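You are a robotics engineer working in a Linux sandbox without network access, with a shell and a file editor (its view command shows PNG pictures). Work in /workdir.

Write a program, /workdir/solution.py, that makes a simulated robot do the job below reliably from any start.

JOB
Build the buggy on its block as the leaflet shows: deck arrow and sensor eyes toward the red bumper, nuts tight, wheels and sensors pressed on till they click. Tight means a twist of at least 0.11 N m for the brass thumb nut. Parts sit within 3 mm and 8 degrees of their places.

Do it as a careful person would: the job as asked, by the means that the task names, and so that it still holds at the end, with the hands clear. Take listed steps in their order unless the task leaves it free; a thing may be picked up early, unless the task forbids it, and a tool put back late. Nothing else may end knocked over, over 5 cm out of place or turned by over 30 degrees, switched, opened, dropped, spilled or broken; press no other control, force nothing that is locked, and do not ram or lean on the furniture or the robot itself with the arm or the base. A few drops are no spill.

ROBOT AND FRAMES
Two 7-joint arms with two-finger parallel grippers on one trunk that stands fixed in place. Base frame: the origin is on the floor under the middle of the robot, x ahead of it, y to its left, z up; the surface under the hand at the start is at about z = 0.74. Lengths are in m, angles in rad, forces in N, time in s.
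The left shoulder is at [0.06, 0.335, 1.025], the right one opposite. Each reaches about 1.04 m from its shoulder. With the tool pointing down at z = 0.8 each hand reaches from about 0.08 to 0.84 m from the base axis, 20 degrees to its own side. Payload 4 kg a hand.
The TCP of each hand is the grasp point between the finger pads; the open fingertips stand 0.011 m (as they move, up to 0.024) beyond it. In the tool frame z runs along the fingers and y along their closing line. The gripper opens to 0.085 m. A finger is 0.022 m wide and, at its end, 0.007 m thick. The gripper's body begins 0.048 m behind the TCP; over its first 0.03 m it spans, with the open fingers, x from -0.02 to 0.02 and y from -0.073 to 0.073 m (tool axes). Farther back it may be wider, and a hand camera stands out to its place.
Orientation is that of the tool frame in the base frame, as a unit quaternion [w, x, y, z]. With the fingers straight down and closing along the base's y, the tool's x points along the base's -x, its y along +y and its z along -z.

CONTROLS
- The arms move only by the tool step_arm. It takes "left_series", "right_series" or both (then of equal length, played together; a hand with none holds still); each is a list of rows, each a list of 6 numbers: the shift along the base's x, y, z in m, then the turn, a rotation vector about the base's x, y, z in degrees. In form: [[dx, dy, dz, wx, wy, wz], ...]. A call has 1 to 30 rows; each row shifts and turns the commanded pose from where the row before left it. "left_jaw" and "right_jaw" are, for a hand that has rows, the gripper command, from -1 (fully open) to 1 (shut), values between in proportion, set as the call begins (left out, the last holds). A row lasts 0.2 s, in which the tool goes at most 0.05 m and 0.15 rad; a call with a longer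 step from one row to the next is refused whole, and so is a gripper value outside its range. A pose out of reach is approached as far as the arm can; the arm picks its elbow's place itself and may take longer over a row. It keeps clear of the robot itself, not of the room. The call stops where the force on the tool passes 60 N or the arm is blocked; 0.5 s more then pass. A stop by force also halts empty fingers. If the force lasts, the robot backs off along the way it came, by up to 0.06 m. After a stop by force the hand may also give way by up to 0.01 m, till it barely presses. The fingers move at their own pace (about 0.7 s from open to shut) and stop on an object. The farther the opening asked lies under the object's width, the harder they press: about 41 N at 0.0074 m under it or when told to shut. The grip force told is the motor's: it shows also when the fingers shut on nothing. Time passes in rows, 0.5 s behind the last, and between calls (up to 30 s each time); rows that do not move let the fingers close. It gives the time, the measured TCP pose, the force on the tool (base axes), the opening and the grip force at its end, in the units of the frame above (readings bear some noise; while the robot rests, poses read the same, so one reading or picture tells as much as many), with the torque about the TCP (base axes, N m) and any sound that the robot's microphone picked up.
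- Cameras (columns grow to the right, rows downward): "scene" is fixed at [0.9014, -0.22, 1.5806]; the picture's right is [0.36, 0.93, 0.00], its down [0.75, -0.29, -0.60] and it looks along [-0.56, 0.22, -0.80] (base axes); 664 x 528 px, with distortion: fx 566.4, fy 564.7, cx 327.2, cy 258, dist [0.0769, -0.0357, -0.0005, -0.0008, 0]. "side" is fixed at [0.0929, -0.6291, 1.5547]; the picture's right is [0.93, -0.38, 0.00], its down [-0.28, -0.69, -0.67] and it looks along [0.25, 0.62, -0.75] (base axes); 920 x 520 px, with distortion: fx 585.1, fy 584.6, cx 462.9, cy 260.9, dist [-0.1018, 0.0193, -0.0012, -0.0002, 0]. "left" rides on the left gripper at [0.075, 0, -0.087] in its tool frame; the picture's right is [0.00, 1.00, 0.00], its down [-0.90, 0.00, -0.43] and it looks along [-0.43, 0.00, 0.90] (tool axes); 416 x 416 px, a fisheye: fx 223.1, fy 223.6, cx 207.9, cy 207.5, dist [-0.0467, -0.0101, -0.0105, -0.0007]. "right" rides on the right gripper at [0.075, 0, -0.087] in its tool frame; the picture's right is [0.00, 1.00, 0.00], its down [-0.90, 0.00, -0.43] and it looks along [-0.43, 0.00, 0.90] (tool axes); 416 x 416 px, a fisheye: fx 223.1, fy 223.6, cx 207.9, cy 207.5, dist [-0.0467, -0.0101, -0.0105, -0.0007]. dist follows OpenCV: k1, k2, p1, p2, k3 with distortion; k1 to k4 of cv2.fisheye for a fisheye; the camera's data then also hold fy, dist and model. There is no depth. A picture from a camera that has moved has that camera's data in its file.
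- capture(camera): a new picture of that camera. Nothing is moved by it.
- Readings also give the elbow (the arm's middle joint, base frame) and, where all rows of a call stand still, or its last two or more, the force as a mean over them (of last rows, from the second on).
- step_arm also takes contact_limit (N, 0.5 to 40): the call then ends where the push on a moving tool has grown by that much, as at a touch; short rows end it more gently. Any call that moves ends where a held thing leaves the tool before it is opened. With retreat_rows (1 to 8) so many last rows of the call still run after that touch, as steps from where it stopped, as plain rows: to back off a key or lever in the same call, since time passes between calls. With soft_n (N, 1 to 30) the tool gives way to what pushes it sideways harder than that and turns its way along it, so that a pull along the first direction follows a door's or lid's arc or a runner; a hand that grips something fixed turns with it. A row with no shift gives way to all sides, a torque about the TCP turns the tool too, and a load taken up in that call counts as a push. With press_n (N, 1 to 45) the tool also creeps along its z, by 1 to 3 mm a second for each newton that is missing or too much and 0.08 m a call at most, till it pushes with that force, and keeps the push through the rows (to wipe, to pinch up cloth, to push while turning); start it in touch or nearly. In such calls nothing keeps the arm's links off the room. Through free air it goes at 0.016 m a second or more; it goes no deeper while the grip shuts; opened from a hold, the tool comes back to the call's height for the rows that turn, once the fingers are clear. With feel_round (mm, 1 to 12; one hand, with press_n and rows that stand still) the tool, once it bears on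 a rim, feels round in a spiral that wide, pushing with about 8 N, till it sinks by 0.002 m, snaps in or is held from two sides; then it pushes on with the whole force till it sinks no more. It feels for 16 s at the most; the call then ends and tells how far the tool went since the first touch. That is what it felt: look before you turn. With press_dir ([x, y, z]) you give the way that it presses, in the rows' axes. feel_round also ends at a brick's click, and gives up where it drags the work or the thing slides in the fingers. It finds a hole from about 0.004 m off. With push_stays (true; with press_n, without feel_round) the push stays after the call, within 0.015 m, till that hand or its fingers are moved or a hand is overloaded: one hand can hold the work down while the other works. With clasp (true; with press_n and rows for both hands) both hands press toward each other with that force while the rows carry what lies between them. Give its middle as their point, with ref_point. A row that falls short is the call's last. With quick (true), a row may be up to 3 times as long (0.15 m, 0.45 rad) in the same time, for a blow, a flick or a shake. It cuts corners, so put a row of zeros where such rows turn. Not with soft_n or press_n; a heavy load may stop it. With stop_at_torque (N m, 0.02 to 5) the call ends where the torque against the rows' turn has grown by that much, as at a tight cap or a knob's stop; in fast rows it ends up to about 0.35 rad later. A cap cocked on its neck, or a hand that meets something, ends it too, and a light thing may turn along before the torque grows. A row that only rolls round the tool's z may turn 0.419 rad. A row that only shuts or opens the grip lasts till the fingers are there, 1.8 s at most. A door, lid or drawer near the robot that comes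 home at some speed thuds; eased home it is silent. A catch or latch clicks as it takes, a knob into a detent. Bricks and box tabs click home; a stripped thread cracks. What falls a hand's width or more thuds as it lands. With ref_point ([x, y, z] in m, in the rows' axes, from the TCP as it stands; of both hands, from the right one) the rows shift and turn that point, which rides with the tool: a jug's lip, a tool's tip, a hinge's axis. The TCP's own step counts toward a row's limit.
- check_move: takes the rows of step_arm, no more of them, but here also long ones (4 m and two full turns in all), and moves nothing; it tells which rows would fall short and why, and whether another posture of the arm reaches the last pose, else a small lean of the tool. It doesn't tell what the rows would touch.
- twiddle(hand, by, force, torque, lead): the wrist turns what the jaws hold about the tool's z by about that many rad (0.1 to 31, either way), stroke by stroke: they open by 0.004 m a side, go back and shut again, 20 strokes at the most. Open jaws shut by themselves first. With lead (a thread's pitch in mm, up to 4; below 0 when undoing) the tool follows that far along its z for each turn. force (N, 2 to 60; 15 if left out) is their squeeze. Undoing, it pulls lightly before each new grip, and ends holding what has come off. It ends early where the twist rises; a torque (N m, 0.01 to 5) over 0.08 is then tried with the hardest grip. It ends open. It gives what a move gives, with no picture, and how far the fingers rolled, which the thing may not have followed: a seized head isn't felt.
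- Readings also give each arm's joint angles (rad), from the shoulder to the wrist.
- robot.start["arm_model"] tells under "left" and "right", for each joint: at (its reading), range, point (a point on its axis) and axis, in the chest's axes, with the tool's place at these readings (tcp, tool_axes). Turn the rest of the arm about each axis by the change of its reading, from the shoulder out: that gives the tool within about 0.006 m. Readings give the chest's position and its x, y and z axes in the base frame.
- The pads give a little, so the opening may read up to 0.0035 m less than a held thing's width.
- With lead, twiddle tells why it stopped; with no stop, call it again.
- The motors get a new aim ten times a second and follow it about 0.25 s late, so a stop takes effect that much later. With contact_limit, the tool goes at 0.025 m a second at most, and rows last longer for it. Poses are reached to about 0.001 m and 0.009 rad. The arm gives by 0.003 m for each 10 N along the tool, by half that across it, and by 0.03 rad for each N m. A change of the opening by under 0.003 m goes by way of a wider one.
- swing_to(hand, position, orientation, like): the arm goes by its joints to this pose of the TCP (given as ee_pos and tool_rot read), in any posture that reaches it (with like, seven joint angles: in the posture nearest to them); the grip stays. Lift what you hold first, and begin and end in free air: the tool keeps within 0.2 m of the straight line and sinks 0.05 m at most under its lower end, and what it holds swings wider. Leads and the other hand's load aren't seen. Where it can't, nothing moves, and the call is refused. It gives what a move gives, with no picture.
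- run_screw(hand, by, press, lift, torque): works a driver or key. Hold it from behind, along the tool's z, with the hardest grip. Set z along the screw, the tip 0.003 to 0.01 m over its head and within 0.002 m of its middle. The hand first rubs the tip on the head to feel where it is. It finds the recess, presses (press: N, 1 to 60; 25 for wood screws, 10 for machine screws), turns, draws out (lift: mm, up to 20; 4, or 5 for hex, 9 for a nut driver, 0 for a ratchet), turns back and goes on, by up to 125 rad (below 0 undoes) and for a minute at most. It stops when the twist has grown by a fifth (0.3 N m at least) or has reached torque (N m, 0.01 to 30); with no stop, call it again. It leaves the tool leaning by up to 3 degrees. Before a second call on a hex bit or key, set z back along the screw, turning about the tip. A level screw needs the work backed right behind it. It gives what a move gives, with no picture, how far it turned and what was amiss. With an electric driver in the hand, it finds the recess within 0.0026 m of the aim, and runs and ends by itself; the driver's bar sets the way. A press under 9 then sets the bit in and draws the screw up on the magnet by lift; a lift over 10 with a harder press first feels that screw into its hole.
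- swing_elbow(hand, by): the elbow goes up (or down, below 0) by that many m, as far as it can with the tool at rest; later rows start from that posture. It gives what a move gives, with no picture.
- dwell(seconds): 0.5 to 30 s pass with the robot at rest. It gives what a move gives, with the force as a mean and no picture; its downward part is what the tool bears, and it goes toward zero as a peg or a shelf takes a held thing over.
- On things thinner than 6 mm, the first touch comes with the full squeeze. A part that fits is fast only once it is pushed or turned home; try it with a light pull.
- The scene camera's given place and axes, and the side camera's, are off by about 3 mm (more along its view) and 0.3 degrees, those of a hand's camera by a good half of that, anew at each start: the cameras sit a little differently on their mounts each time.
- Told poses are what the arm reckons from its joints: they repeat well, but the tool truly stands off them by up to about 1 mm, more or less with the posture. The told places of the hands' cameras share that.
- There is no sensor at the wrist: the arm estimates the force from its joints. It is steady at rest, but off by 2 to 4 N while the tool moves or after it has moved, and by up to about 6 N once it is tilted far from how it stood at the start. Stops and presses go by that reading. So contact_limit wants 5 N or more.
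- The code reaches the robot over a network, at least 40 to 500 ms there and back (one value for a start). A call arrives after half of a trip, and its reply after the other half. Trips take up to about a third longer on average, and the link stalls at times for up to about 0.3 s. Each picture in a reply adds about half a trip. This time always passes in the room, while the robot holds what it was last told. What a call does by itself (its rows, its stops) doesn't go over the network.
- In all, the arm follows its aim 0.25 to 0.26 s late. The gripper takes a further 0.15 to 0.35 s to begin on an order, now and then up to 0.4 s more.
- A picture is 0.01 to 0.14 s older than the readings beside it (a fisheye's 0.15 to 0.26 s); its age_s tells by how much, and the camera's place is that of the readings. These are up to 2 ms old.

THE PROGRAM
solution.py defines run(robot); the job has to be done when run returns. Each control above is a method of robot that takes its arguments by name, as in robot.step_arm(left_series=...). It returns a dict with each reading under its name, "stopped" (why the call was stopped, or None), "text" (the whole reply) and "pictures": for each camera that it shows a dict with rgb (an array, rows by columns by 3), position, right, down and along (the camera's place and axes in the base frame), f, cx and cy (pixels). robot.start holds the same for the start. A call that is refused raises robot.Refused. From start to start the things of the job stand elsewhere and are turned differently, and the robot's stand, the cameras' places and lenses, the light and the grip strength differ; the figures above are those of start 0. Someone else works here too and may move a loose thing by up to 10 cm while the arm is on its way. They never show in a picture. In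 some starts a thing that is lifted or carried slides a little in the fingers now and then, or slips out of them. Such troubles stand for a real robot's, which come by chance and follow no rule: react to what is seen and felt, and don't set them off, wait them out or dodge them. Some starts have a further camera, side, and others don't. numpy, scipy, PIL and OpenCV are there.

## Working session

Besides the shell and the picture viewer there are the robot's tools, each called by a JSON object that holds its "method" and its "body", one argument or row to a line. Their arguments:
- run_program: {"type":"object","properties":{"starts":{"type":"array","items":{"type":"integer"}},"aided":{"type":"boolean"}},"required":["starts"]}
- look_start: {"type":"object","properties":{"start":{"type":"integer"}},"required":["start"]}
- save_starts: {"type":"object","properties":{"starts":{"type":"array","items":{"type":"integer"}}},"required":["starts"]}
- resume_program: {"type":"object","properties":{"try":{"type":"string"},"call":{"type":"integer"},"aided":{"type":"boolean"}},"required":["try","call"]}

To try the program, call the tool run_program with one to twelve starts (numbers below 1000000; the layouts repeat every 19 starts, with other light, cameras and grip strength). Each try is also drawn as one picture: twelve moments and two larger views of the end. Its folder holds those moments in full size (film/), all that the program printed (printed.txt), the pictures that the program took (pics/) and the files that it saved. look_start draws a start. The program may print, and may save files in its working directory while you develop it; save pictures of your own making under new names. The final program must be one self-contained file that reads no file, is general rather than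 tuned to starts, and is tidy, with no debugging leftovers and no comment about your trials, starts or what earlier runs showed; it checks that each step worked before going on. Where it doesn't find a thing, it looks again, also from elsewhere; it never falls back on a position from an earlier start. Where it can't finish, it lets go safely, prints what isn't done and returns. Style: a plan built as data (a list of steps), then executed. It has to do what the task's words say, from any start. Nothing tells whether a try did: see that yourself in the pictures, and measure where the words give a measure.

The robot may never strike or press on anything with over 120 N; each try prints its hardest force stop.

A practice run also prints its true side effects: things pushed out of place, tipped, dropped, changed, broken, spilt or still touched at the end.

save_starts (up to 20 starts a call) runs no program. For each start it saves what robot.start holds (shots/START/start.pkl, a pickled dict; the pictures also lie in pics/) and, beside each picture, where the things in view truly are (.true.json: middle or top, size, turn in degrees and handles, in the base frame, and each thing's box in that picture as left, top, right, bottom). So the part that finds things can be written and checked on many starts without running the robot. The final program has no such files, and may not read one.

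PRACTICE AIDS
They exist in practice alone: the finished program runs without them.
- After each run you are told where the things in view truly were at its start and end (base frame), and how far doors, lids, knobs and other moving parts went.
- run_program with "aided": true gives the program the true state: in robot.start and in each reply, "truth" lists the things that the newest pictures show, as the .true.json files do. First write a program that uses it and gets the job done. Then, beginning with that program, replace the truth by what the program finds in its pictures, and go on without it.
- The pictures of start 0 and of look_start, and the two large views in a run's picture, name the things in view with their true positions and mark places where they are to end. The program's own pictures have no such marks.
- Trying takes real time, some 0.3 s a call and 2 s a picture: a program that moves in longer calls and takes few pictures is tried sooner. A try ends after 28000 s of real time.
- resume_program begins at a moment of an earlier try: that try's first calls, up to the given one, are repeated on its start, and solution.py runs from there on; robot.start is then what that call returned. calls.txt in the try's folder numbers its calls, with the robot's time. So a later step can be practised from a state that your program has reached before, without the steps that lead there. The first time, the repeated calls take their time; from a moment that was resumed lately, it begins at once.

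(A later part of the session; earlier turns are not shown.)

```bash
cd /workdir; cat src/00_geometry.py src/10_models.py
```

```text
"""Builds the robot buggy on its block, in the order of its leaflet.

Every part is a small model of boxes and cylinders. The hand cameras find a part by its colour, then fit the
model's edges to the picture. The same models serve to plan grips that touch nothing else.
Lengths are in metres; the models are written in millimetres. Poses are 4 x 4 matrices.
"""
import re
from collections import Counter
from contextlib import contextmanager, nullcontext
from copy import copy
from dataclasses import dataclass, field
from functools import cached_property, lru_cache

import cv2
import numpy as np
from scipy.optimize import least_squares
from scipy.spatial.transform import Rotation

MM = 0.001
X, Y, Z = np.eye(3)


# ---------------------------------------------------------------- geometry

def ramp(value, low, high):
    return np.clip((value - low) / (high - low), 0, 1)


def wrapped(degrees):
    return (degrees + 180) % 360 - 180


def turn(axis, degrees):
    return Rotation.from_rotvec(np.radians(degrees) * np.asarray(axis, float)).as_matrix()


def pose(position=(0, 0, 0), rotation=np.eye(3)):
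    result = np.eye(4)
    result[:3, :3], result[:3, 3] = rotation, position
    return result


def pose_mm(x, y, z, rotation=np.eye(3)):
    return pose(np.array([x, y, z]) * MM, rotation)


def inverse(frame):
    return pose(-frame[:3, :3].T @ frame[:3, 3], frame[:3, :3].T)


def carry(frame, points):
    return np.asarray(points) @ frame[:3, :3].T + frame[:3, 3]


def shifted(frame, by):
    return pose(frame[:3, 3] + by, frame[:3, :3])


def backed(tool, by):
    """The tool drawn back along its fingers."""
    return shifted(tool, -by * tool[:3, 2])


def unit(vectors):
    return vectors / (np.linalg.norm(vectors, axis=-1, keepdims=True) + 1e-12)


def rotvec(rotation):
    return Rotation.from_matrix(rotation).as_rotvec()


def swing(start, end):
    """The least rotation that takes one direction to another."""
    axis = np.cross(start, end)
    if np.linalg.norm(axis) < 1e-9:
        axis = np.cross(start, X if abs(start[0]) < 0.9 else Y)
    return turn(unit(axis), angle_between(start, end))


def angle_between(a, b):
    return np.degrees(np.arctan2(np.linalg.norm(np.cross(a, b)), np.dot(a, b)))


def nudged(frame, step):
    """The frame shifted by step[:3] and turned about its own origin by step[3:], in the outer axes."""
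    return pose(frame[:3, 3] + step[:3], Rotation.from_rotvec(step[3:]).as_matrix() @ frame[:3, :3])


def difference(frame, reference):
    """The step that nudges the reference onto the frame."""
    return np.r_[frame[:3, 3] - reference[:3, 3], rotvec(frame[:3, :3] @ reference[:3, :3].T)]


def distance(a, b):
    return np.linalg.norm(a[:3, 3] - b[:3, 3])


def within(frame, reference, millimetres, degrees):
    off = difference(frame, reference)
    return np.linalg.norm(off[:3]) < millimetres * MM and np.degrees(np.linalg.norm(off[3:])) < degrees


def yaw_of(rotation):
    return np.degrees(np.arctan2(rotation[1, 0], rotation[0, 0]))


@lru_cache(maxsize=None)
def surface(half, is_round, spacing):
    ticks = [np.linspace(-h, h, int(2 * h / spacing) + 2) for h in half]
    points = np.stack(np.meshgrid(*ticks, indexing="ij"), -1).reshape(-1, 3)
    points = points[(np.abs(points) > np.array(half) - 1e-9).any(1)]
    if is_round:
        points[:, :2] = unit(points[:, :2]) * np.abs(points[:, :2]).max(1, keepdims=True)
    return points


@dataclass(eq=False)
class Solid:
    """A box, or a cylinder along its own z. Vague solids hide and obstruct, but their edges aren't fitted."""
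    frame: np.ndarray
    half: np.ndarray
    is_round: bool
    colour: str = ""
    vague: bool = False

    def moved(self, frame):
        return Solid(frame @ self.frame, self.half, self.is_round, self.colour, self.vague)

    def grown(self, margin):
        return Solid(self.frame, self.half + margin, self.is_round, self.colour, self.vague)

    def hit(self, eye, rays):
        """How far each ray from the eye goes till it meets the solid (inf for never), and which face it meets."""
        start = (eye - self.frame[:3, 3]) @ self.frame[:3, :3]
        rays = rays @ self.frame[:3, :3] + 1e-12
        a, b = (-self.half - start) / rays, (self.half - start) / rays
        near, far = np.minimum(a, b), np.maximum(a, b)
        if self.is_round:
            square = (rays[:, :2] ** 2).sum(1)
            middle = -(rays[:, :2] @ start[:2]) / square
            reach = middle ** 2 - (start[:2] @ start[:2] - self.half[0] ** 2) / square
            root = np.sqrt(np.abs(reach)) * np.sign(reach)
            near[:, :2], far[:, :2] = (middle - root)[:, None], (middle + root)[:, None]
        entry = near.max(1)
        return np.where((entry < far.min(1)) & (entry > 0), entry, np.inf), near.argmax(1)

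    def gap(self, points):
        """Each point's distance from the solid, below zero inside."""
        local = np.abs((points - self.frame[:3, 3]) @ self.frame[:3, :3])
        if self.is_round:
            over = np.stack([np.hypot(local[:, 0], local[:, 1]), local[:, 2]], 1) - self.half[1:]
        else:
            over = local - self.half
        return np.linalg.norm(np.maximum(over, 0), axis=1) + np.minimum(over.max(1), 0)

    def corners(self):
        if self.is_round:
            angles = np.linspace(0, 2 * np.pi, 24, endpoint=False)
            section = np.stack([np.cos(angles), np.sin(angles)], 1)
        else:
            section = np.array([[1, 1], [1, -1], [-1, -1], [-1, 1]])
        return carry(self.frame, np.array([(*s, end) for end in (-1, 1) for s in section]) * self.half)

    def skin(self, spacing):
        """Points all over the surface."""
        return carry(self.frame, surface(tuple(self.half), self.is_round, spacing))

    def edges(self, eye, spacing):
        """Points on the edges, and on a cylinder's outline as the eye sees it, with their tangents."""
        points, tangents = [], []

        def line(middle, axis):
            length = self.half[axis] - min(3 * MM, 0.2 * self.half[axis])
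            if length > 0.5 * MM:
                along = np.linspace(-length, length, int(2 * length / spacing) + 2)
                points.append(middle + along[:, None] * np.eye(3)[axis])
                tangents.append(np.tile(np.eye(3)[axis], (len(along), 1)))

        if self.is_round:
            radius = self.half[0]
            angles = np.linspace(0, 2 * np.pi, max(12, int(2 * np.pi * radius / spacing)), endpoint=False)
            ring = np.stack([np.cos(angles), np.sin(angles), 0 * angles], 1)
            for end in (-1, 1):
                points.append(ring * radius + end * self.half[2] * Z)
                tangents.append(np.cross(Z, ring))
            local = (eye - self.frame[:3, 3]) @ self.frame[:3, :3]
            off_axis = np.hypot(*local[:2])
            if off_axis > radius:
                for side in (-1, 1):
                    at = np.arctan2(local[1], local[0]) + side * np.arccos(radius / off_axis)
                    line(radius * np.array([np.cos(at), np.sin(at), 0]), 2)
        else:
            for axis in range(3):
                for signs in ((1, 1), (1, -1), (-1, 1), (-1, -1)):
                    line(np.insert(signs, axis, 0) * self.half, axis)
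        return carry(self.frame, np.vstack(points)), np.vstack(tangents) @ self.frame[:3, :3].T


def box(x, y, z, colour="", vague=False):
    """A box from its three ranges in millimetres."""
    ranges = np.array([x, y, z], float) * MM
    return Solid(pose(ranges.mean(1)), np.abs(ranges[:, 1] - ranges[:, 0]) / 2, False, colour, vague)


def rod(diameter, span, colour="", at=(0, 0, 0), axis=Z, vague=False):
    """A cylinder that covers a span along an axis through a point, in millimetres."""
    middle = (np.array(at) + np.mean(span) * axis) * MM
    half = np.array([diameter, diameter, abs(span[1] - span[0])]) * MM / 2
    return Solid(pose(middle, swing(Z, axis)), half, True, colour, vague)


def placed(solids, frame):
    return [solid.moved(frame) for solid in solids]


def corners(solids):
    return np.vstack([solid.corners() for solid in solids])


def first_hit(solids, eye, rays):
    """For each ray the distance to the nearest solid, its index (-1 for none) and its face."""
    depth, index, face = np.full(len(rays), np.inf), np.full(len(rays), -1), np.zeros(len(rays), int)
    for i, solid in enumerate(solids):
        way, radius = solid.frame[:3, 3] - eye, np.linalg.norm(solid.half)
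        aimed = np.flatnonzero((rays @ way) ** 2 > way @ way - radius ** 2)
        if len(aimed):
            entry, side = solid.hit(eye, rays[aimed])
            nearer = entry < depth[aimed]
            depth[aimed[nearer]], index[aimed[nearer]], face[aimed[nearer]] = entry[nearer], i, side[nearer]
    return depth, index, face


# ---------------------------------------------------------------- the kit, in its own frames

SIDES = (1, -1)
STUDS = [(86 * a, 36 * b) for a in SIDES for b in SIDES]

# Chassis and deck: x toward the red bumper, z up, the origin in the middle of the plate's top.
CHASSIS = [
    box((-95.4, 95.4), (-52.6, 52.6), (-4, 0), "blue"),
    box((95.4, 100.2), (-29.2, 29.2), (-4, 6), "red"),
    *[box((-38, 38), (19.1 * b, 22.1 * b), (0, 6.1), "black") for b in SIDES],
    *[box((34.8 * a, 38 * a), (-22.1, 22.1), (0, 6.1), "black") for a in SIDES],
    *[box((-76.5, 76.5), (y * b, (y + 2.9) * b), (0, 6.1), "black") for y in (27.7, 50.45) for b in SIDES],
    *[box(x, (27.7 * b, 53.35 * b), (0, 6.1), "black")
      for x in ((-76.5, -73.6), (-7.3, 7.3), (73.6, 76.5)) for b in SIDES],
    *[rod(4, (0, 31.5), "steel", (x, y, 0), vague=True) for x, y in STUDS],
]
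DECK = [
    box((-96, 96), (-50, 50), (-4, 0), "orange"),
    box((-30.9, -5.1), (-12.9, 12.9), (0, 26), "black"),
    box((12, 60), (-22, 22), (2.5, 4.1), "green"),
    box((76.5, 80.1), (-5.55, 5.55), (0, 7.8), "black"),
    rod(12.2, (26, 26.02), "bore", (-18, 0, 0)),
    *[rod(5.2, (0, 0.02), "bore", (x, y, 0)) for x, y in STUDS],
]
# Battery: its three boxes leave out the bevels; x points away from its black end.
BATTERY = [
    box((-34, 34), (-15.3, 15.3), (-6.3, 6.3), "purple"),
    box((-30.8, 30.8), (-18.5, 18.5), (-6.3, 6.3), "purple"),
    box((-30.8, 30.8), (-15.3, 15.3), (-9.5, 9.5), "purple"),
    box((-34.02, -34), (-15.3, 15.3), (-6.3, 6.3), "black"),
    box((-20.2, 20.2), (-11.15, 11.15), (9.5, 9.52), "white"),
]
# Motor: x toward the gear end, the shaft along y.
MOTOR = [
    box((-4, 31.7), (-9.35, 9.35), (-9.8, 9.8), "yellow"),
    box((-2.8, 30.5), (-9.35, 9.35), (-11, 11), "yellow"),
    box((-14.5, -4), (-9, 9), (-10, 10), "yellow", vague=True),
    box((-32.5, -14.5), (-7.5, 7.5), (-10, 10), "steel", vague=True),
    rod(5, (9.35, 23.3), "white", (21.1, 0, 0), Y),
]
SPACER = [rod(12, (-11.5, 11.5), "white"), rod(4.8, (-11.52, 11.52), "bore")]
NUT = [rod(15.5, (-5, 5), "brass"), rod(5.8, (-5.02, 5.02), "bore")]
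# Wheel: z out of the hub's socket.
WHEEL = [rod(59.7, (-9.7, 9.7), "black"), rod(45, (-9.72, 9.72), "steel"), rod(11.3, (9.7, 14), "steel")]
# Scanner and sonar: the origin where they come to rest on their sockets; the sonar's eyes look along x.
SCANNER = [
    rod(44, (0, 13), "black"), rod(42, (13, 28), "black"),
    rod(24.5, (28, 28.3), "red"), rod(11.5, (-9, 0), "black"),
]
SONAR = [
    box((-0.8, 0.8), (-22.4, 22.4), (2.5, 22.7), "navy"),
    *[rod(16, (0.8, 12), "steel", (0, 13 * b, 12.7), X) for b in SIDES],
    box((-1.25, 1.25), (-5, 5), (0, 2.5), "black", vague=True),
    box((-0.3, 0.3), (-4.2, 4.2), (-6.5, 0), "steel", vague=True),
]

# The mat has its origin in the middle of its top; the leaflet, in the middle of its lower edge.
MAT = [box((-340, 340), (-170, 170), (-8, 0), "green")]
BLOCK = pose_mm(0, 40, 27)
RAILS = [box((x, x + 10), (-49, 39), (0, 14), "wood") for x in (171, 281)]
HOLDERS = [
    box((-92, 92), (-7, 87), (0, 23), "wood"),
    *RAILS,
    box((265, 286.5), (-122, -104), (0, 15.5), "pink"),
    box((280, 287), (-129, -96.5), (15, 20), "pink"),
    rod(27, (0, 13), "wood", (-181, -112, 0)),
    *[rod(5, (0, 9), "wood", (x, -112, 0)) for x in (-112.5, -67.5, -22.5, 22.5)],
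    *[box((x + 18 * a, x + 26 * a), (105, 127), (0, 8), "wood") for x in (-281, -186, 184, 279) for a in SIDES],
    box((-329, -236), (-165, -148), (0, 0.1), "white"),
]
LEAFLET = placed([box((0, 297), (-210, 210), (-4, 0), "white")], pose_mm(0, 0, 6, turn(Y, -60)))
LEAFLET_STAND = [box((20, 190), (-210, 210), (0, 8), "white")]

DOWN = np.diag([-1.0, 1.0, -1.0])
FULL_OPENING = 0.085


def fingertip(opening):
    """How far beyond the TCP the fingers end; their linkage carries them forward as they shut."""
    return np.interp(opening, np.array([0, 21, 38, 50, 60, 70, 85]) * MM,
                     np.array([23.7, 23.7, 22.4, 20.6, 18.6, 16, 10.8]) * MM)


def gripper(opening):
    """The hand in the tool frame; the two pads come first."""
    w, tip = opening / 2 / MM, fingertip(opening) / MM
    fingers = [((-11, 11), (w, w + 7.3), (tip - 38, tip)),
               ((-9, 9), (w + 7, w + 13.5), (tip - 42, tip - 5.5)),
               ((-19.5, 19.5), (w, w + 16), (tip - 56, tip - 38)),
               ((-14, 14), (w + 14, w + 31), (tip - 64, tip - 42)),
               ((-14, 14), (w + 10, 64 + w / 4), (-92, tip - 62))]
    return [box(x, (y[0] * side, y[1] * side), z) for x, y, z in fingers for side in SIDES] + [
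        box((-20, 20), (-40, 40), (-80, -48)),
        rod(86, (-160, -72)),
        box((45, 98), (-18, 18), (-122, -82)),
        box((-48, 85), (-48, 48), (-330, -150))]


@dataclass(eq=False)
class Grip:
    tool: np.ndarray    # the tool's pose in the part's frame
    width: float
    cost: float


def pinches(point, closing, width, reaches, cost=0.0, tilts=range(0, 360, 15)):
    """Grips at a point of a part from all round a closing line, in millimetres.

    Each reach tells how far the fingertips pass the point, how far off their middle it lies, and what that costs.
    """
    result = []
    for line in (closing, -closing):
        upright = np.stack([np.cross(line, -Z), line, -Z], 1)
        for tilt in tilts:
            axes = upright @ turn(Y, tilt)
            for depth, aside, extra in reaches:
                for side in {aside, -aside}:
                    tcp = np.array(point) * MM + axes @ [side * MM, 0, depth * MM - fingertip(width * MM)]
                    result.append(Grip(pose(tcp, axes), width * MM, cost + extra))
    return result


@dataclass(eq=False)
class Kind:
    name: str
    solids: list
    colours: tuple      # those that tell it from what lies around; it is sought by the first
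    turns: list         # the rotations that leave it the same
    rests: list         # the ways in which it can lie, the usual ones first
    grips: list
    usual: int = 1      # how many of the rests are usual
    mark: Solid = None  # a small solid, which alone tells the part from itself flipped
    flip: np.ndarray = None

    @property
    def is_round(self):
        return len(self.turns) > 2

    def alike(self, frame, reference):
        """Of the frames that give the part the same place and looks, the one turned least from the reference."""
        if not self.is_round:
            return max((frame @ pose(rotation=spin) for spin in self.turns), key=lambda f: np.vdot(f[:3, :3], reference[:3, :3]))
        axis = max((frame[:3, :3] @ spin[:, 2] for spin in self.turns), key=lambda a: a @ reference[:3, 2])
        return pose(frame[:3, 3], swing(reference[:3, 2], axis) @ reference[:3, :3])

    def slant(self, rotation, other):
        """By how many degrees the part has to tip to get from one rotation to the other."""
        if self.is_round:
            return min(abs(angle_between(rotation[2], Z) - angle_between(other[2], spin[2])) for spin in self.turns[::len(ROUND)])
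        return angle_between(rotation[2], other[2])

    def lies_flat(self, frame):
        return min(self.slant(frame[:3, :3], rest) for rest in self.rests) < 4

    @cached_property
    def skin(self):
        return np.vstack([solid.skin(max(1.5 * MM, self.size / 15)) for solid in self.solids])

    @cached_property
    def size(self):
        return np.linalg.norm(corners(self.solids) - self.middle, axis=1).max()

    @cached_property
    def middle(self):
        points = corners(self.solids)
        return (points.min(0) + points.max(0)) / 2


SAME = [np.eye(3)]
ROUND = [turn(Z, angle) for angle in range(0, 360, 15)]
ROUND_AND_OVER = ROUND + [spin @ turn(Y, 180) for spin in ROUND]

KINDS = {kind.name: kind for kind in (
    Kind("battery", BATTERY, ("purple", "white", "black"), SAME, [turn(X, a) for a in (0, 180, 90, -90)],
         pinches((0, 0, 0), Y, 37, [(0, 0, 0), (0, 12, 1.5), (-3, 0, 1.5)])
         + pinches((0, 0, 0), X, 68, [(0, 0, 1), (-3, 0, 2)]), mark=BATTERY[3], flip=pose(rotation=turn(Z, 180))),
    Kind("motor", MOTOR, ("yellow", "white"), SAME, [turn(X, a) for a in (0, 180, 90)],
         pinches((4, 0, 0), Y, 18.8, [(1, 0, 0), (-3.5, 0, 1)]) + pinches((12, 0, 0), Y, 18.8, [(-4.5, 0, 2)]), usual=2),
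    Kind("spacer", SPACER, ("white",), ROUND_AND_OVER, [np.eye(3), turn(Y, 90)],
         pinches((0, 0, 6), Y, 12, [(8, 0, 0), (8, 4, 0.3), (3.5, 0, 1), (3.5, 4, 1.2), (3.5, 7.5, 2)])),
    Kind("deck", DECK, ("orange",), SAME, SAME,
         [grip for line in (X, Y) for grip in pinches((-18, 0, 12), line, 26, [(7, 0, 0)], tilts=(0, -15, 15))]),
    Kind("nut", NUT, ("brass",), ROUND_AND_OVER, [np.eye(3), turn(Y, 90)],
         pinches((0, 0, 0), Y, 16, [(2.5, 0, 0), (1, 0, 1.5), (2.5, 5, 1.5), (2.5, 8, 3)])),
    Kind("wheel", WHEEL, ("steel", "black"), ROUND, [turn(Y, 90), np.eye(3), turn(Y, 172)],
         pinches((0, 0, 0), Y, 60, [(12, 0, 0), (12, 4, 0.5), (6, 0, 1), (6, 6, 2)]),
         mark=WHEEL[2], flip=pose(rotation=turn(Y, 180))),
    Kind("scanner", SCANNER, ("red", "black"), ROUND, [np.eye(3), turn(Y, 90), turn(Y, 180), turn(Y, 30)],
         pinches((0, 0, 10), Y, 44, [(7, 0, 0), (7, 5, 1), (3, 0, 1.5)])),
    Kind("sonar", SONAR, ("navy", "steel"), SAME, [turn(Y, 90), turn(Y, -90)],
         pinches((2, 0, 13), Y, 45, [(7, 0, 0), (7, 4, 0.5), (4, 0, 1), (4, 5, 1.5), (1, 7, 3)]), usual=2,
         mark=SONAR[3], flip=pose_mm(0, 0, 25.2, turn(X, 180))),
)}
```

```bash
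cd /workdir; cat src/20_vision.py src/30_hand.py
```

```text
# ---------------------------------------------------------------- seeing

NEUTRAL = ("black", "steel", "white")
MAT_RGB = np.array([100, 125, 110])
# Hue and its tolerance in degrees, and the depth of tint that is too little and enough, from log(r/g) and log(g/b).
HUES = {"red": (-8, 16, 0.2, 0.35), "orange": (40, 12, 0.2, 0.33), "wood": (62, 12, 0.1, 0.15),
        "yellow": (84, 12, 0.22, 0.4), "brass": (96, 29, 0.27, 0.36), "glare": (100, 17, 0.07, 0.12),
        "green": (157, 14, 0.1, 0.17), "blue": (-140, 20, 0.12, 0.22), "navy": (-120, 20, 0.14, 0.25),
        "purple": (-57, 14, 0.14, 0.25)}


def colour_match(rgb, colour):
    """How much each pixel looks like a colour of the kit, from 0 to 1."""
    r, g, b = np.log(rgb + 6).transpose(2, 0, 1)
    tint, light = (r - g - 0.02) + 1j * (g - b - 0.02), np.maximum(np.maximum(r, g), b)
    neutral = ramp(np.abs(tint), 0.155, 0.09)

    def tinted(name):
        hue, tolerance, little, enough = HUES[name]
        off = np.abs(wrapped(np.degrees(np.angle(tint)) - hue))
        return ramp(off, tolerance + 7, tolerance) * ramp(np.abs(tint), little, enough) * ramp(light, 3, 3.5)

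    if colour == "bore":
        return ramp(cv2.morphologyEx(light, cv2.MORPH_BLACKHAT, np.ones((17, 17))), 0.1, 0.35)
    if colour in NEUTRAL:
        return neutral * {"white": ramp(light, 4.2, 4.8), "black": ramp(light, 5.2, 4.8), "steel": 1}[colour]
    if colour == "brass":
        return np.maximum(tinted("brass"), tinted("glare") * ramp(light, 5.05, 5.2))
    return tinted(colour)


class View:
    """A hand camera's picture, the camera's pose, and the solids that hide part of what it shows."""

    def __init__(self, picture, mount=np.eye(4), hiders=()):
        axes = np.stack([picture["right"], picture["down"], picture["along"]], 1)
        self.told = pose(picture["position"], Rotation.from_matrix(axes).as_matrix())
        self.frame = self.told @ mount
        self.focal = np.array([picture["f"], picture["fy"]])
        self.centre = np.array([picture["cx"], picture["cy"]])
        self.lens = np.asarray(picture["dist"], float)[:4]
        self.rgb = np.asarray(picture["rgb"], np.float32)
        self.hiders = list(hiders)
        self.balance = np.ones(3, np.float32)
        self.maps = {}

    @property
    def eye(self):
        return self.frame[:3, 3]

    def project(self, points):
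        local = (points - self.eye) @ self.frame[:3, :3]
        radius = np.hypot(local[..., 0], local[..., 1]) + 1e-12
        angle = np.minimum(np.arctan2(radius, local[..., 2]), 1.3)
        bent = angle * np.polyval([*self.lens[::-1], 1], angle ** 2)
        return self.centre + self.focal * local[..., :2] * (bent / radius)[..., None]

    def rays(self, pixels):
        flat = ((np.asarray(pixels, float) - self.centre) / self.focal).reshape(-1, 1, 2)
        flat = cv2.fisheye.undistortPoints(flat, np.eye(3), self.lens).reshape(-1, 2)
        return unit(np.c_[flat, np.ones(len(flat))]) @ self.frame[:3, :3].T

    def on_level(self, pixels, height):
        rays = self.rays(pixels)
        return self.eye + rays * ((height - self.eye[2]) / np.minimum(rays[:, 2], -0.05))[:, None]

    def behind(self, solids):
        """The same view, with more that hides."""
        result = copy(self)
        result.hiders = self.hiders + list(solids)
        return result

    def shows(self, points):
        """Which of these points lie in the picture with nothing known in front of them."""
        pixels = self.project(points)
        inside = (np.abs(pixels - self.centre) < 0.97 * self.centre).all(1)
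        inside &= np.linalg.norm((pixels - self.centre) / self.focal, axis=1) < 0.97
        depth = first_hit(self.hiders, self.eye, unit(points - self.eye))[0]
        return inside & (depth > np.linalg.norm(points - self.eye, axis=1) - 0.5 * MM)

    def likeness(self, colours):
        """How much each pixel looks like a colour, or like one of several."""
        if colours not in self.maps:
            self.maps[colours] = (
                np.max([self.likeness(colour) for colour in colours], axis=0) if isinstance(colours, tuple)
                else colour_match(cv2.GaussianBlur(self.rgb, (0, 0), 0.6) * self.balance, colours).astype(np.float32))
        return self.maps[colours]

    def mat_balance(self):
        """The gains that give the green mat its known colour in this picture."""
        r, g, b = np.log(cv2.GaussianBlur(self.rgb, (0, 0), 1.5) + 6).transpose(2, 0, 1)
        mat = (2 * g - r - b > 0.2) & (g > r + 0.03) & (g > b - 0.02) & (g > 3.7)
        return (MAT_RGB / np.median(self.rgb[mat], 0)).astype(np.float32) if mat.sum() > 3000 else None


def sample(image, pixels):
    pixels = pixels.astype(np.float32)
    return cv2.remap(image, pixels[..., 0], pixels[..., 1], cv2.INTER_LINEAR, borderMode=cv2.BORDER_REPLICATE)


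def visible_edges(view, solids, frame, colour, spacing=2.5):
    """Points on the model's edges that the view should show, some pixels apart, in the model's frame.

    With them come their tangents, and whether the model's key colour begins (1) or ends (-1) across each.
    """
    eye = carry(inverse(frame), view.eye)
    pixel = np.linalg.norm(eye) / view.focal[0]
    found = [solid.edges(eye, spacing * pixel) for solid in solids if not solid.vague]
    points, tangents = (np.vstack(part) for part in zip(*found))
    rays = unit(points - eye)
    clear = first_hit(solids, eye, rays)[0] > np.linalg.norm(points - eye, axis=1) - 0.3 * MM
    clear &= np.linalg.norm(np.cross(rays, tangents), axis=1) > 0.25
    points, tangents, rays = points[clear], tangents[clear], rays[clear]
    across = unit(np.cross(rays, tangents))
    colours = np.array([solid.colour for solid in solids] + ["nothing"])
    sides, keep = [], np.ones(len(points), bool)
    for side in (-1, 1):
        _, near, face = first_hit(solids, eye, unit(rays + side * across * 0.2 / view.focal[0]))
        _, farther, _ = first_hit(solids, eye, unit(rays + side * across * 1.5 / view.focal[0]))
        keep &= (colours[near] == colours[farther]) & view.shows(carry(frame, points + side * across * 3 * pixel))
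        sides.append((colours[near], np.where(near < 0, 0, face)))
    (before, face_before), (after, face_after) = sides
    keep &= (before != after) | (face_before != face_after)
    change = np.isin(after, colour).astype(int) - np.isin(before, colour)
    change[(before == "bore") | (after == "bore")] = 0
    return points[keep], tangents[keep], across[keep], change[keep], (before == after)[keep]


def find_edges(view, frame, edges, colour, reach):
    """Searches across each model edge: its pixel, the way across, how far off the real edge is, and how clear."""
    points, tangents, across, change, crease = edges
    pixels = view.project(carry(frame, points))
    along = unit(view.project(carry(frame, points + 1e-4 * tangents)) - pixels)
    normals = along[:, ::-1] * [1, -1]
    normals *= np.sign(((view.project(carry(frame, points + 1e-4 * across)) - pixels) * normals).sum(1))[:, None]
    offsets = np.arange(-np.ceil(reach) - 2, np.ceil(reach) + 2.1, 0.5)
    lines = pixels[:, None] + offsets[:, None] * normals[:, None]
    profile = sum(sample(view.rgb, lines + k * along[:, None]) for k in (-0.8, 0, 0.8)) / 3
    key = sample(view.likeness(colour), lines)
    slope = np.linalg.norm(profile[:, 5:-1] + profile[:, 4:-2] - profile[:, 2:-4] - profile[:, 1:-5], axis=2)
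    contrast = slope / (profile[:, 3:-3].sum(2) + 60)
    agreement = np.where(change[:, None] == 0, 0.6, 0.3 + 1.2 * change[:, None] * (key[:, 6:] - key[:, :-6]))
    strength = ramp(contrast, 0.05, 0.35) * np.clip(agreement, 0.02, 1) * np.where(crease, 0.5, 1)[:, None]
    peak = (slope[:, 1:-1] >= slope[:, :-2]) & (slope[:, 1:-1] > slope[:, 2:])
    offsets = offsets[4:-4]
    merit = peak * strength[:, 1:-1] * np.exp(-(offsets / reach) ** 2)
    row, best = np.arange(len(points)), merit.argmax(1)
    left, middle, right = (slope[row, best + k] for k in range(3))
    fraction = np.clip(0.25 * (left - right) / np.minimum(left - 2 * middle + right, -1e-6), -0.25, 0.25)
    return pixels, normals, offsets[best] + fraction, strength[row, best + 1] * peak[row, best]


@dataclass
class Fit:
    frame: np.ndarray
    support: float      # the share of the expected edges that the pictures bear out
    count: int


def scales(spread):
    return np.r_[np.array(spread[:3]) * MM, np.radians(spread[3:])]


def fit(views, solids, colour, start, spread, reach=6, axes=np.eye(3)):
    """Fits a model's pose to the views. Spread tells how far it may shift along, and turn about, the axes."""
    frame, basis = start, np.kron(np.eye(2), axes) * scales(spread)
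    state, support, count = np.zeros(6), 0.0, 0
    for width in [w for w in (16, 11, 8, 6, 4, 3, 2) if w <= reach] + [1.5, 1.2]:
        seen = [(view, visible_edges(view, solids, frame, colour)) for view in views]
        seen = [(view, edges) for view, edges in seen if len(edges[0])]
        count = sum(len(edges[0]) for _, edges in seen)
        if count < 8:
            return Fit(frame, 0.0, count)
        worth = sum((np.where(edges[3] == 0, 0.6, 1) * np.where(edges[4], 0.5, 1)).sum() for _, edges in seen)
        for _ in range(2):
            rows, trials = [], [nudged(frame, 0.01 * step) for step in basis.T]
            for view, edges in seen:
                pixels, normals, miss, weight = find_edges(view, frame, edges, colour, width)
                moved = view.project(np.array([carry(trial, edges[0]) for trial in trials]))
                rows.append((((moved - pixels) * normals).sum(2).T / 0.01, miss, weight))
            slopes, misses, weights = (np.concatenate(part) for part in zip(*rows))
            step = np.zeros(6)
            for scale in np.array([0.8, 0.5, 0.35, 0.3]) * width:
                trust = weights / (1 + ((misses - slopes @ step) / scale) ** 2) / max(0.5, 0.3 * width) ** 2
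                step = np.linalg.solve(slopes.T * trust @ slopes + np.eye(6), slopes.T * trust @ misses - state)
            state += step
            frame = nudged(start, basis @ state)
            support = (weights * np.exp(-((misses - slopes @ step) / 0.9) ** 2)).sum() / worth
    return Fit(frame, support, count)


def fit_mount(views, frames):
    """How the camera truly sits on the hand, from where views turned different ways each saw the same thing."""
    def split(state):
        return (nudged(frames[0], state[:6] * scales((10, 10, 10, 0.3, 0.3, 5))),
                nudged(np.eye(4), state[6:] * scales((1.5, 1.5, 2.5, 0.2, 0.2, 0.2))))

    def misfit(state):
        thing, mount = split(state)
        errors = [difference(view.told @ mount @ inverse(view.frame) @ frame, thing) for view, frame in zip(views, frames)]
        return np.r_[np.ravel(errors / scales((0.3, 0.3, 0.4, 0.3, 0.3, 0.1))), state]

    return split(least_squares(misfit, np.zeros(12), loss="soft_l1", f_scale=2).x)


def slide(views, solids, colour, start, reach, step, plane=(X, Y)):
    """Slides a model over a plane to where its key colour's borders suit the views best: the pose and the merit."""
    ticks = np.arange(-(reach // step), reach // step + 1) * step * MM
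    shifts = np.stack(np.meshgrid(ticks, ticks), -1).reshape(-1, 1, 2) @ np.array(plane)
    merit, count = np.zeros(len(shifts)), 0
    for view in views:
        points, _, across, change, _ = visible_edges(view, solids, start, colour, spacing=4)
        width = max(0.7 * step * MM, 1.5 * np.linalg.norm(start[:3, 3] - view.eye) / view.focal[0])
        points, across = points[change != 0], (across * change[:, None] * width)[change != 0]
        if len(points):
            inside, outside = (sample(view.likeness(colour), view.project(carry(start, points + side * across) + shifts))
                               for side in SIDES)
            merit, count = merit + (inside - outside).sum(1), count + len(points)
    return shifted(start, shifts[merit.argmax(), 0]), merit.max() / max(count, 1)


def cover(views, solids, colours, frame):
    """How well the colours suit the model: those within its outline are its own, and those just outside aren't."""
    inside, outside, solids = {colour: [] for colour in (*colours, "bore")}, [], placed(solids, frame)
    for view in views:
        outline = view.project(corners(solids))
        step = max(0.7, np.ptp(outline, axis=0).max() / 50)
        ticks = [np.arange(low, high, step) for low, high in zip(outline.min(0) - 6 * step, outline.max(0) + 6 * step)]
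        pixels = np.stack(np.meshgrid(*ticks), -1)
        rays = view.rays(pixels)
        depth, index, _ = first_hit(solids, view.eye, rays)
        depth[index < 0] = np.linalg.norm(frame[:3, 3] - view.eye) + 0.05
        clear = view.shows(view.eye + rays * depth[:, None]).reshape(pixels.shape[:2])
        index = index.reshape(pixels.shape[:2])
        for i, solid in enumerate(solids):
            if solid.colour in inside:
                inside[solid.colour].extend(sample(view.likeness(solid.colour), pixels)[clear & (index == i)])
        away = cv2.distanceTransform((index < 0).astype(np.uint8), cv2.DIST_L2, 3)
        outside.extend(sample(view.likeness(colours), pixels)[clear & (away * step > 1.5) & (away < 5.5)])
    bores = inside.pop("bore")
    shares = [sum(matches) / max(len(matches), 10) for matches in inside.values()]
    suits = np.average(shares, weights=[len(matches) ** 0.5 + 1e-6 for matches in inside.values()])
    return (suits - sum(outside) / max(len(outside), 10)) * (0.5 + 0.5 * (sum(bores) + 7) / (len(bores) + 10))


def marking(views, solids, mark, frame):
    """How much the views speak for a model's grey or black mark being there (above zero) or against it."""
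    total, spots = 0.0, carry(frame, mark.skin(1.2 * MM))
    alike = placed([solid for solid in solids if solid is not mark and solid.colour in NEUTRAL], frame)
    for view in views:
        shown = spots[view.behind(placed(solids, frame)).shows(spots)]
        shown = shown[first_hit([solid.grown(0.7 * MM) for solid in alike], view.eye, unit(shown - view.eye))[1] < 0]
        if len(shown):
            total += (sample(view.likeness(mark.colour), view.project(shown)[None]) - 0.3).sum()
    return total

# ---------------------------------------------------------------- moving

STILL = [0.0] * 6
UPPER_ARM, FOREARM, WRIST_TO_TCP = 0.421, 0.314, 0.31
CAMERA_PLACE = np.array([0.075, 0, -0.0875])
ELBOW_UP = [0, 0.26, 0, 1.66, 0, 1.22, 0]
FAST, SLOW, CREEP = 45 * MM, 15 * MM, 2 * MM      # lengths of a row


class Trouble(Exception):
    """A step didn't work; it may work when tried anew."""


class Lost(Trouble):
    """A part isn't where it should be; it is likely near the point."""

    def __init__(self, message, point):
        super().__init__(message)
        self.point = point


def tool_rotation(yaw, lean=(0, 0, 0)):
    """Fingers down, turned by yaw degrees, then leant by a rotation vector in degrees."""
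    return Rotation.from_rotvec(np.radians(lean)).as_matrix() @ turn(Z, yaw) @ DOWN


def yaw_and_lean(rotation):
    lean = swing(-Z, rotation[:, 2])
    return yaw_of(lean.T @ rotation @ DOWN), np.degrees(rotvec(lean))


def as_row(step):
    return [*map(float, step[:3]), *map(float, np.degrees(step[3:]))]


class Hand:
    """One arm with its gripper and camera."""

    def __init__(self, robot, name):
        self.robot, self.name, self.reading = robot, name, robot.start
        self.side = 1 if name == "left" else -1
        model = robot.start["arm_model"][name]
        self.shoulder = np.array(robot.start["chest position"]) + model["point"][1]
        self.roll_sign = -np.sign(np.dot(model["axis"][6], np.array(model["tool_axes"])[:, 2]))
        self.aim = self.tool
        self.mount, self.balance = np.eye(4), np.ones(3, np.float32)
        self.misplacings = []   # how far the camera's told places were from those that follow from the tool's
        self.load = None        # the part that it holds, with its frame in that of the tool
        self.load_width = 0.0
        self.clicked = False    # whether a snap has sounded, with no pop after it
        self.parked = False
        self.refused = []       # poses that turned out not to work

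    @property
    def tool(self):
        w, x, y, z = self.reading[self.name + "_tool_rot"]
        return pose(self.reading[self.name + "_ee_pos"], Rotation.from_quat([x, y, z, w]).as_matrix())

    @property
    def opening(self):
        return self.reading[self.name + "_grip_width"]

    @property
    def force(self):
        return np.array(self.reading[self.name + "_ft_force"])

    @property
    def joints(self):
        return np.array(self.reading[self.name + "_joint angles"])

    def solids(self):
        """The gripper and its load in the tool frame."""
        return gripper(self.opening) + (self.load.solids if self.load else [])

    def posture(self, tools):
        """With the elbow up: the wrist's distance from the shoulder, its bend, and its roll from mid-range."""
        to_wrist = tools[..., :3, 3] - WRIST_TO_TCP * tools[..., :3, 2] - self.shoulder
        span, way = np.linalg.norm(to_wrist, axis=-1), unit(to_wrist)
        along = np.clip((span ** 2 + FOREARM ** 2 - UPPER_ARM ** 2) / (2 * span * FOREARM), -1, 1)[..., None]
        forearm = along * way - np.sqrt(1 - along ** 2) * unit(Z - way * way[..., 2:])
        x, y, z = np.einsum("...i,...ij->j...", forearm, tools[..., :3, :3])
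        return span, np.degrees(np.arctan2(np.hypot(x, y), z)), np.degrees(np.arctan2(y, x))

    def strain(self, tools):
        """How awkward poses are for the arm: 0 is easy, and from 10 on they are likely out of reach."""
        span, bend, roll = self.posture(tools)
        lean = np.degrees(np.arccos(np.clip(-tools[..., 2, 2], -1, 1)))
        strain = (10 * ramp(span, 0.33, 0.245) ** 2 + 10 * ramp(span, 0.62, 0.728) ** 2 + 10 * ramp(bend, 90, 118) ** 2
                  + 5 * ramp(bend, 30, 5) ** 2 + 10 * ramp(np.abs(roll), 110, 185) ** 2 + (roll / 180) ** 2
                  + 3 * ramp(-self.side * tools[..., 1, 3], 0.15, 0.4) + (lean / 30) ** 2 + 50 * ((lean > 63) | (span > 0.735) | (span < 0.23) | (bend > 122)))
        for refused in self.refused:
            strain += 20 * ((np.linalg.norm(tools[..., :3, 3] - refused[:3, 3], axis=-1) < 0.07)
                            & ((tools[..., :3, :3] * refused[:3, :3]).sum((-1, -2)) > 2.85))
        return strain

    def route(self, waypoints):
        """Poses close together through the waypoints, with the wrist rolling the way that its range allows."""
        here, roll = self.aim, np.degrees(self.roll_sign * self.joints[6])
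        poses = [here]
        for goal, step in waypoints:
            (yaw, lean), (goal_yaw, goal_lean) = yaw_and_lean(here[:3, :3]), yaw_and_lean(goal[:3, :3])
            by, goal_roll = wrapped(goal_yaw - yaw), self.posture(goal)[2]
            if abs(by) > 20 or distance(goal, here) > 0.1:
                by += 360 * np.round((goal_roll - roll - by) / 360)
                roll = goal_roll
            count = max(distance(goal, here) / step, (abs(by) + np.linalg.norm(goal_lean - lean)) / 8.2)
            count = int(np.ceil(count + 1e-6))
            for k in np.arange(1, count + 1) / count:
                poses.append(pose(here[:3, 3] + k * (goal[:3, 3] - here[:3, 3]),
                                  tool_rotation(yaw + k * by, lean + k * (goal_lean - lean))))
            here = goal
        return poses

    @staticmethod
    def rows(poses):
        return [as_row(difference(after, before)) for before, after in zip(poses, poses[1:])]

    def can_follow(self, *goals):
        """Asks the robot whether the arm gets through these poses."""
        poses = self.route([(goal, FAST) for goal in goals])
        picks = np.unique(np.linspace(0, len(poses) - 1, 30).round().astype(int))
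        try:
            reply = self.robot.check_move(**{self.name + "_series": self.rows([poses[i] for i in picks])})
        except self.robot.Refused:
            return False
        return "fall short" not in reply["text"]

    def call(self, control, **arguments):
        self.parked = False
        self.reading = getattr(self.robot, control)(**arguments)
        for sound in re.findall(r"snap|click|pop", "".join(re.findall(r"heard:.*", self.reading["text"]))):
            self.clicked = sound != "pop"
        if self.load and self.opening < self.load_width - 4 * MM:
            lost, self.load, self.aim = self.load, None, self.tool
            raise Lost(f"the {lost.kind.name} slipped out of the fingers", carry(self.tool, lost.middle))
        return self.reading

    def play(self, rows, opening=None, **options):
        """Runs rows, and tells whether they ran to their end."""
        if opening is not None:
            options[self.name + "_jaw"] = float(np.clip(1 - 2 * opening / FULL_OPENING, -1, 1))
        for first in range(0, len(rows), 30):
            self.call("step_arm", **{self.name + "_series": rows[first:first + 30]}, **options)
            for row in rows[first:first + 30]:
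                self.aim = nudged(self.aim, np.r_[row[:3], np.radians(row[3:])])
            off = difference(self.tool, self.aim)
            astray = np.linalg.norm(off[:3]) > 4 * MM or np.linalg.norm(off[3:]) > 0.04
            if self.reading["stopped"] or astray or "press_n" in options:
                self.aim = self.tool
            if self.reading["stopped"] or astray:
                return False
        return True

    def move(self, *waypoints, opening=None, rest=0, **options):
        """Goes through waypoints, each a pose and the length of a row on the way to it."""
        arrived = self.play(self.rows(self.route(waypoints)) + [STILL] * rest, opening, **options)
        if not options:
            self.aim = nudged(self.aim, 0.4 * difference(self.tool, self.aim))
        return arrived

    def shift(self, by, step, **options):
        return self.move((shifted(self.aim, by), step), **options)

    def set_opening(self, opening):
        self.play([STILL], opening)

    def touch(self, goal, step=CREEP, limit=6):
        """Goes toward a pose till it meets something, and tells whether it did."""
        return not self.move((goal, step), contact_limit=limit)

    def roll(self, degrees, opening=None, position=None):
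        """Sets the fingers, turns clockwise about them as a screw is tightened, then goes to a position near by."""
        count = int(abs(degrees) // 20) + 1
        rows = [STILL] * 3 * (opening is not None) + [as_row(np.r_[0, 0, 0, self.aim[:3, 2] * np.radians(degrees) / count])] * count
        return self.play(rows + ([] if position is None else [as_row(np.r_[position - self.aim[:3, 3], 0, 0, 0])]), opening)

    def unfold(self, goal):
        """Goes to a pose in free air by the joints, which brings the elbow back up."""
        x, y, z, w = Rotation.from_matrix(goal[:3, :3]).as_quat()
        try:
            self.call("swing_to", hand=self.name, position=goal[:3, 3].tolist(), orientation=[w, x, y, z], like=ELBOW_UP)
        except self.robot.Refused:
            return
        self.aim = goal if distance(goal, self.tool) < 4 * MM else self.tool

    def look(self, hiders=()):
        picture = self.robot.capture(camera=self.name)["pictures"][self.name]
        self.misplacings.append(picture["position"] - carry(self.tool, CAMERA_PLACE))
        picture = {**picture, "position": picture["position"] - np.mean(self.misplacings, 0)}
        view = View(picture, self.mount, placed(gripper(self.opening)[:-2], self.tool) + list(hiders))
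        view.balance = self.balance
        return view
```

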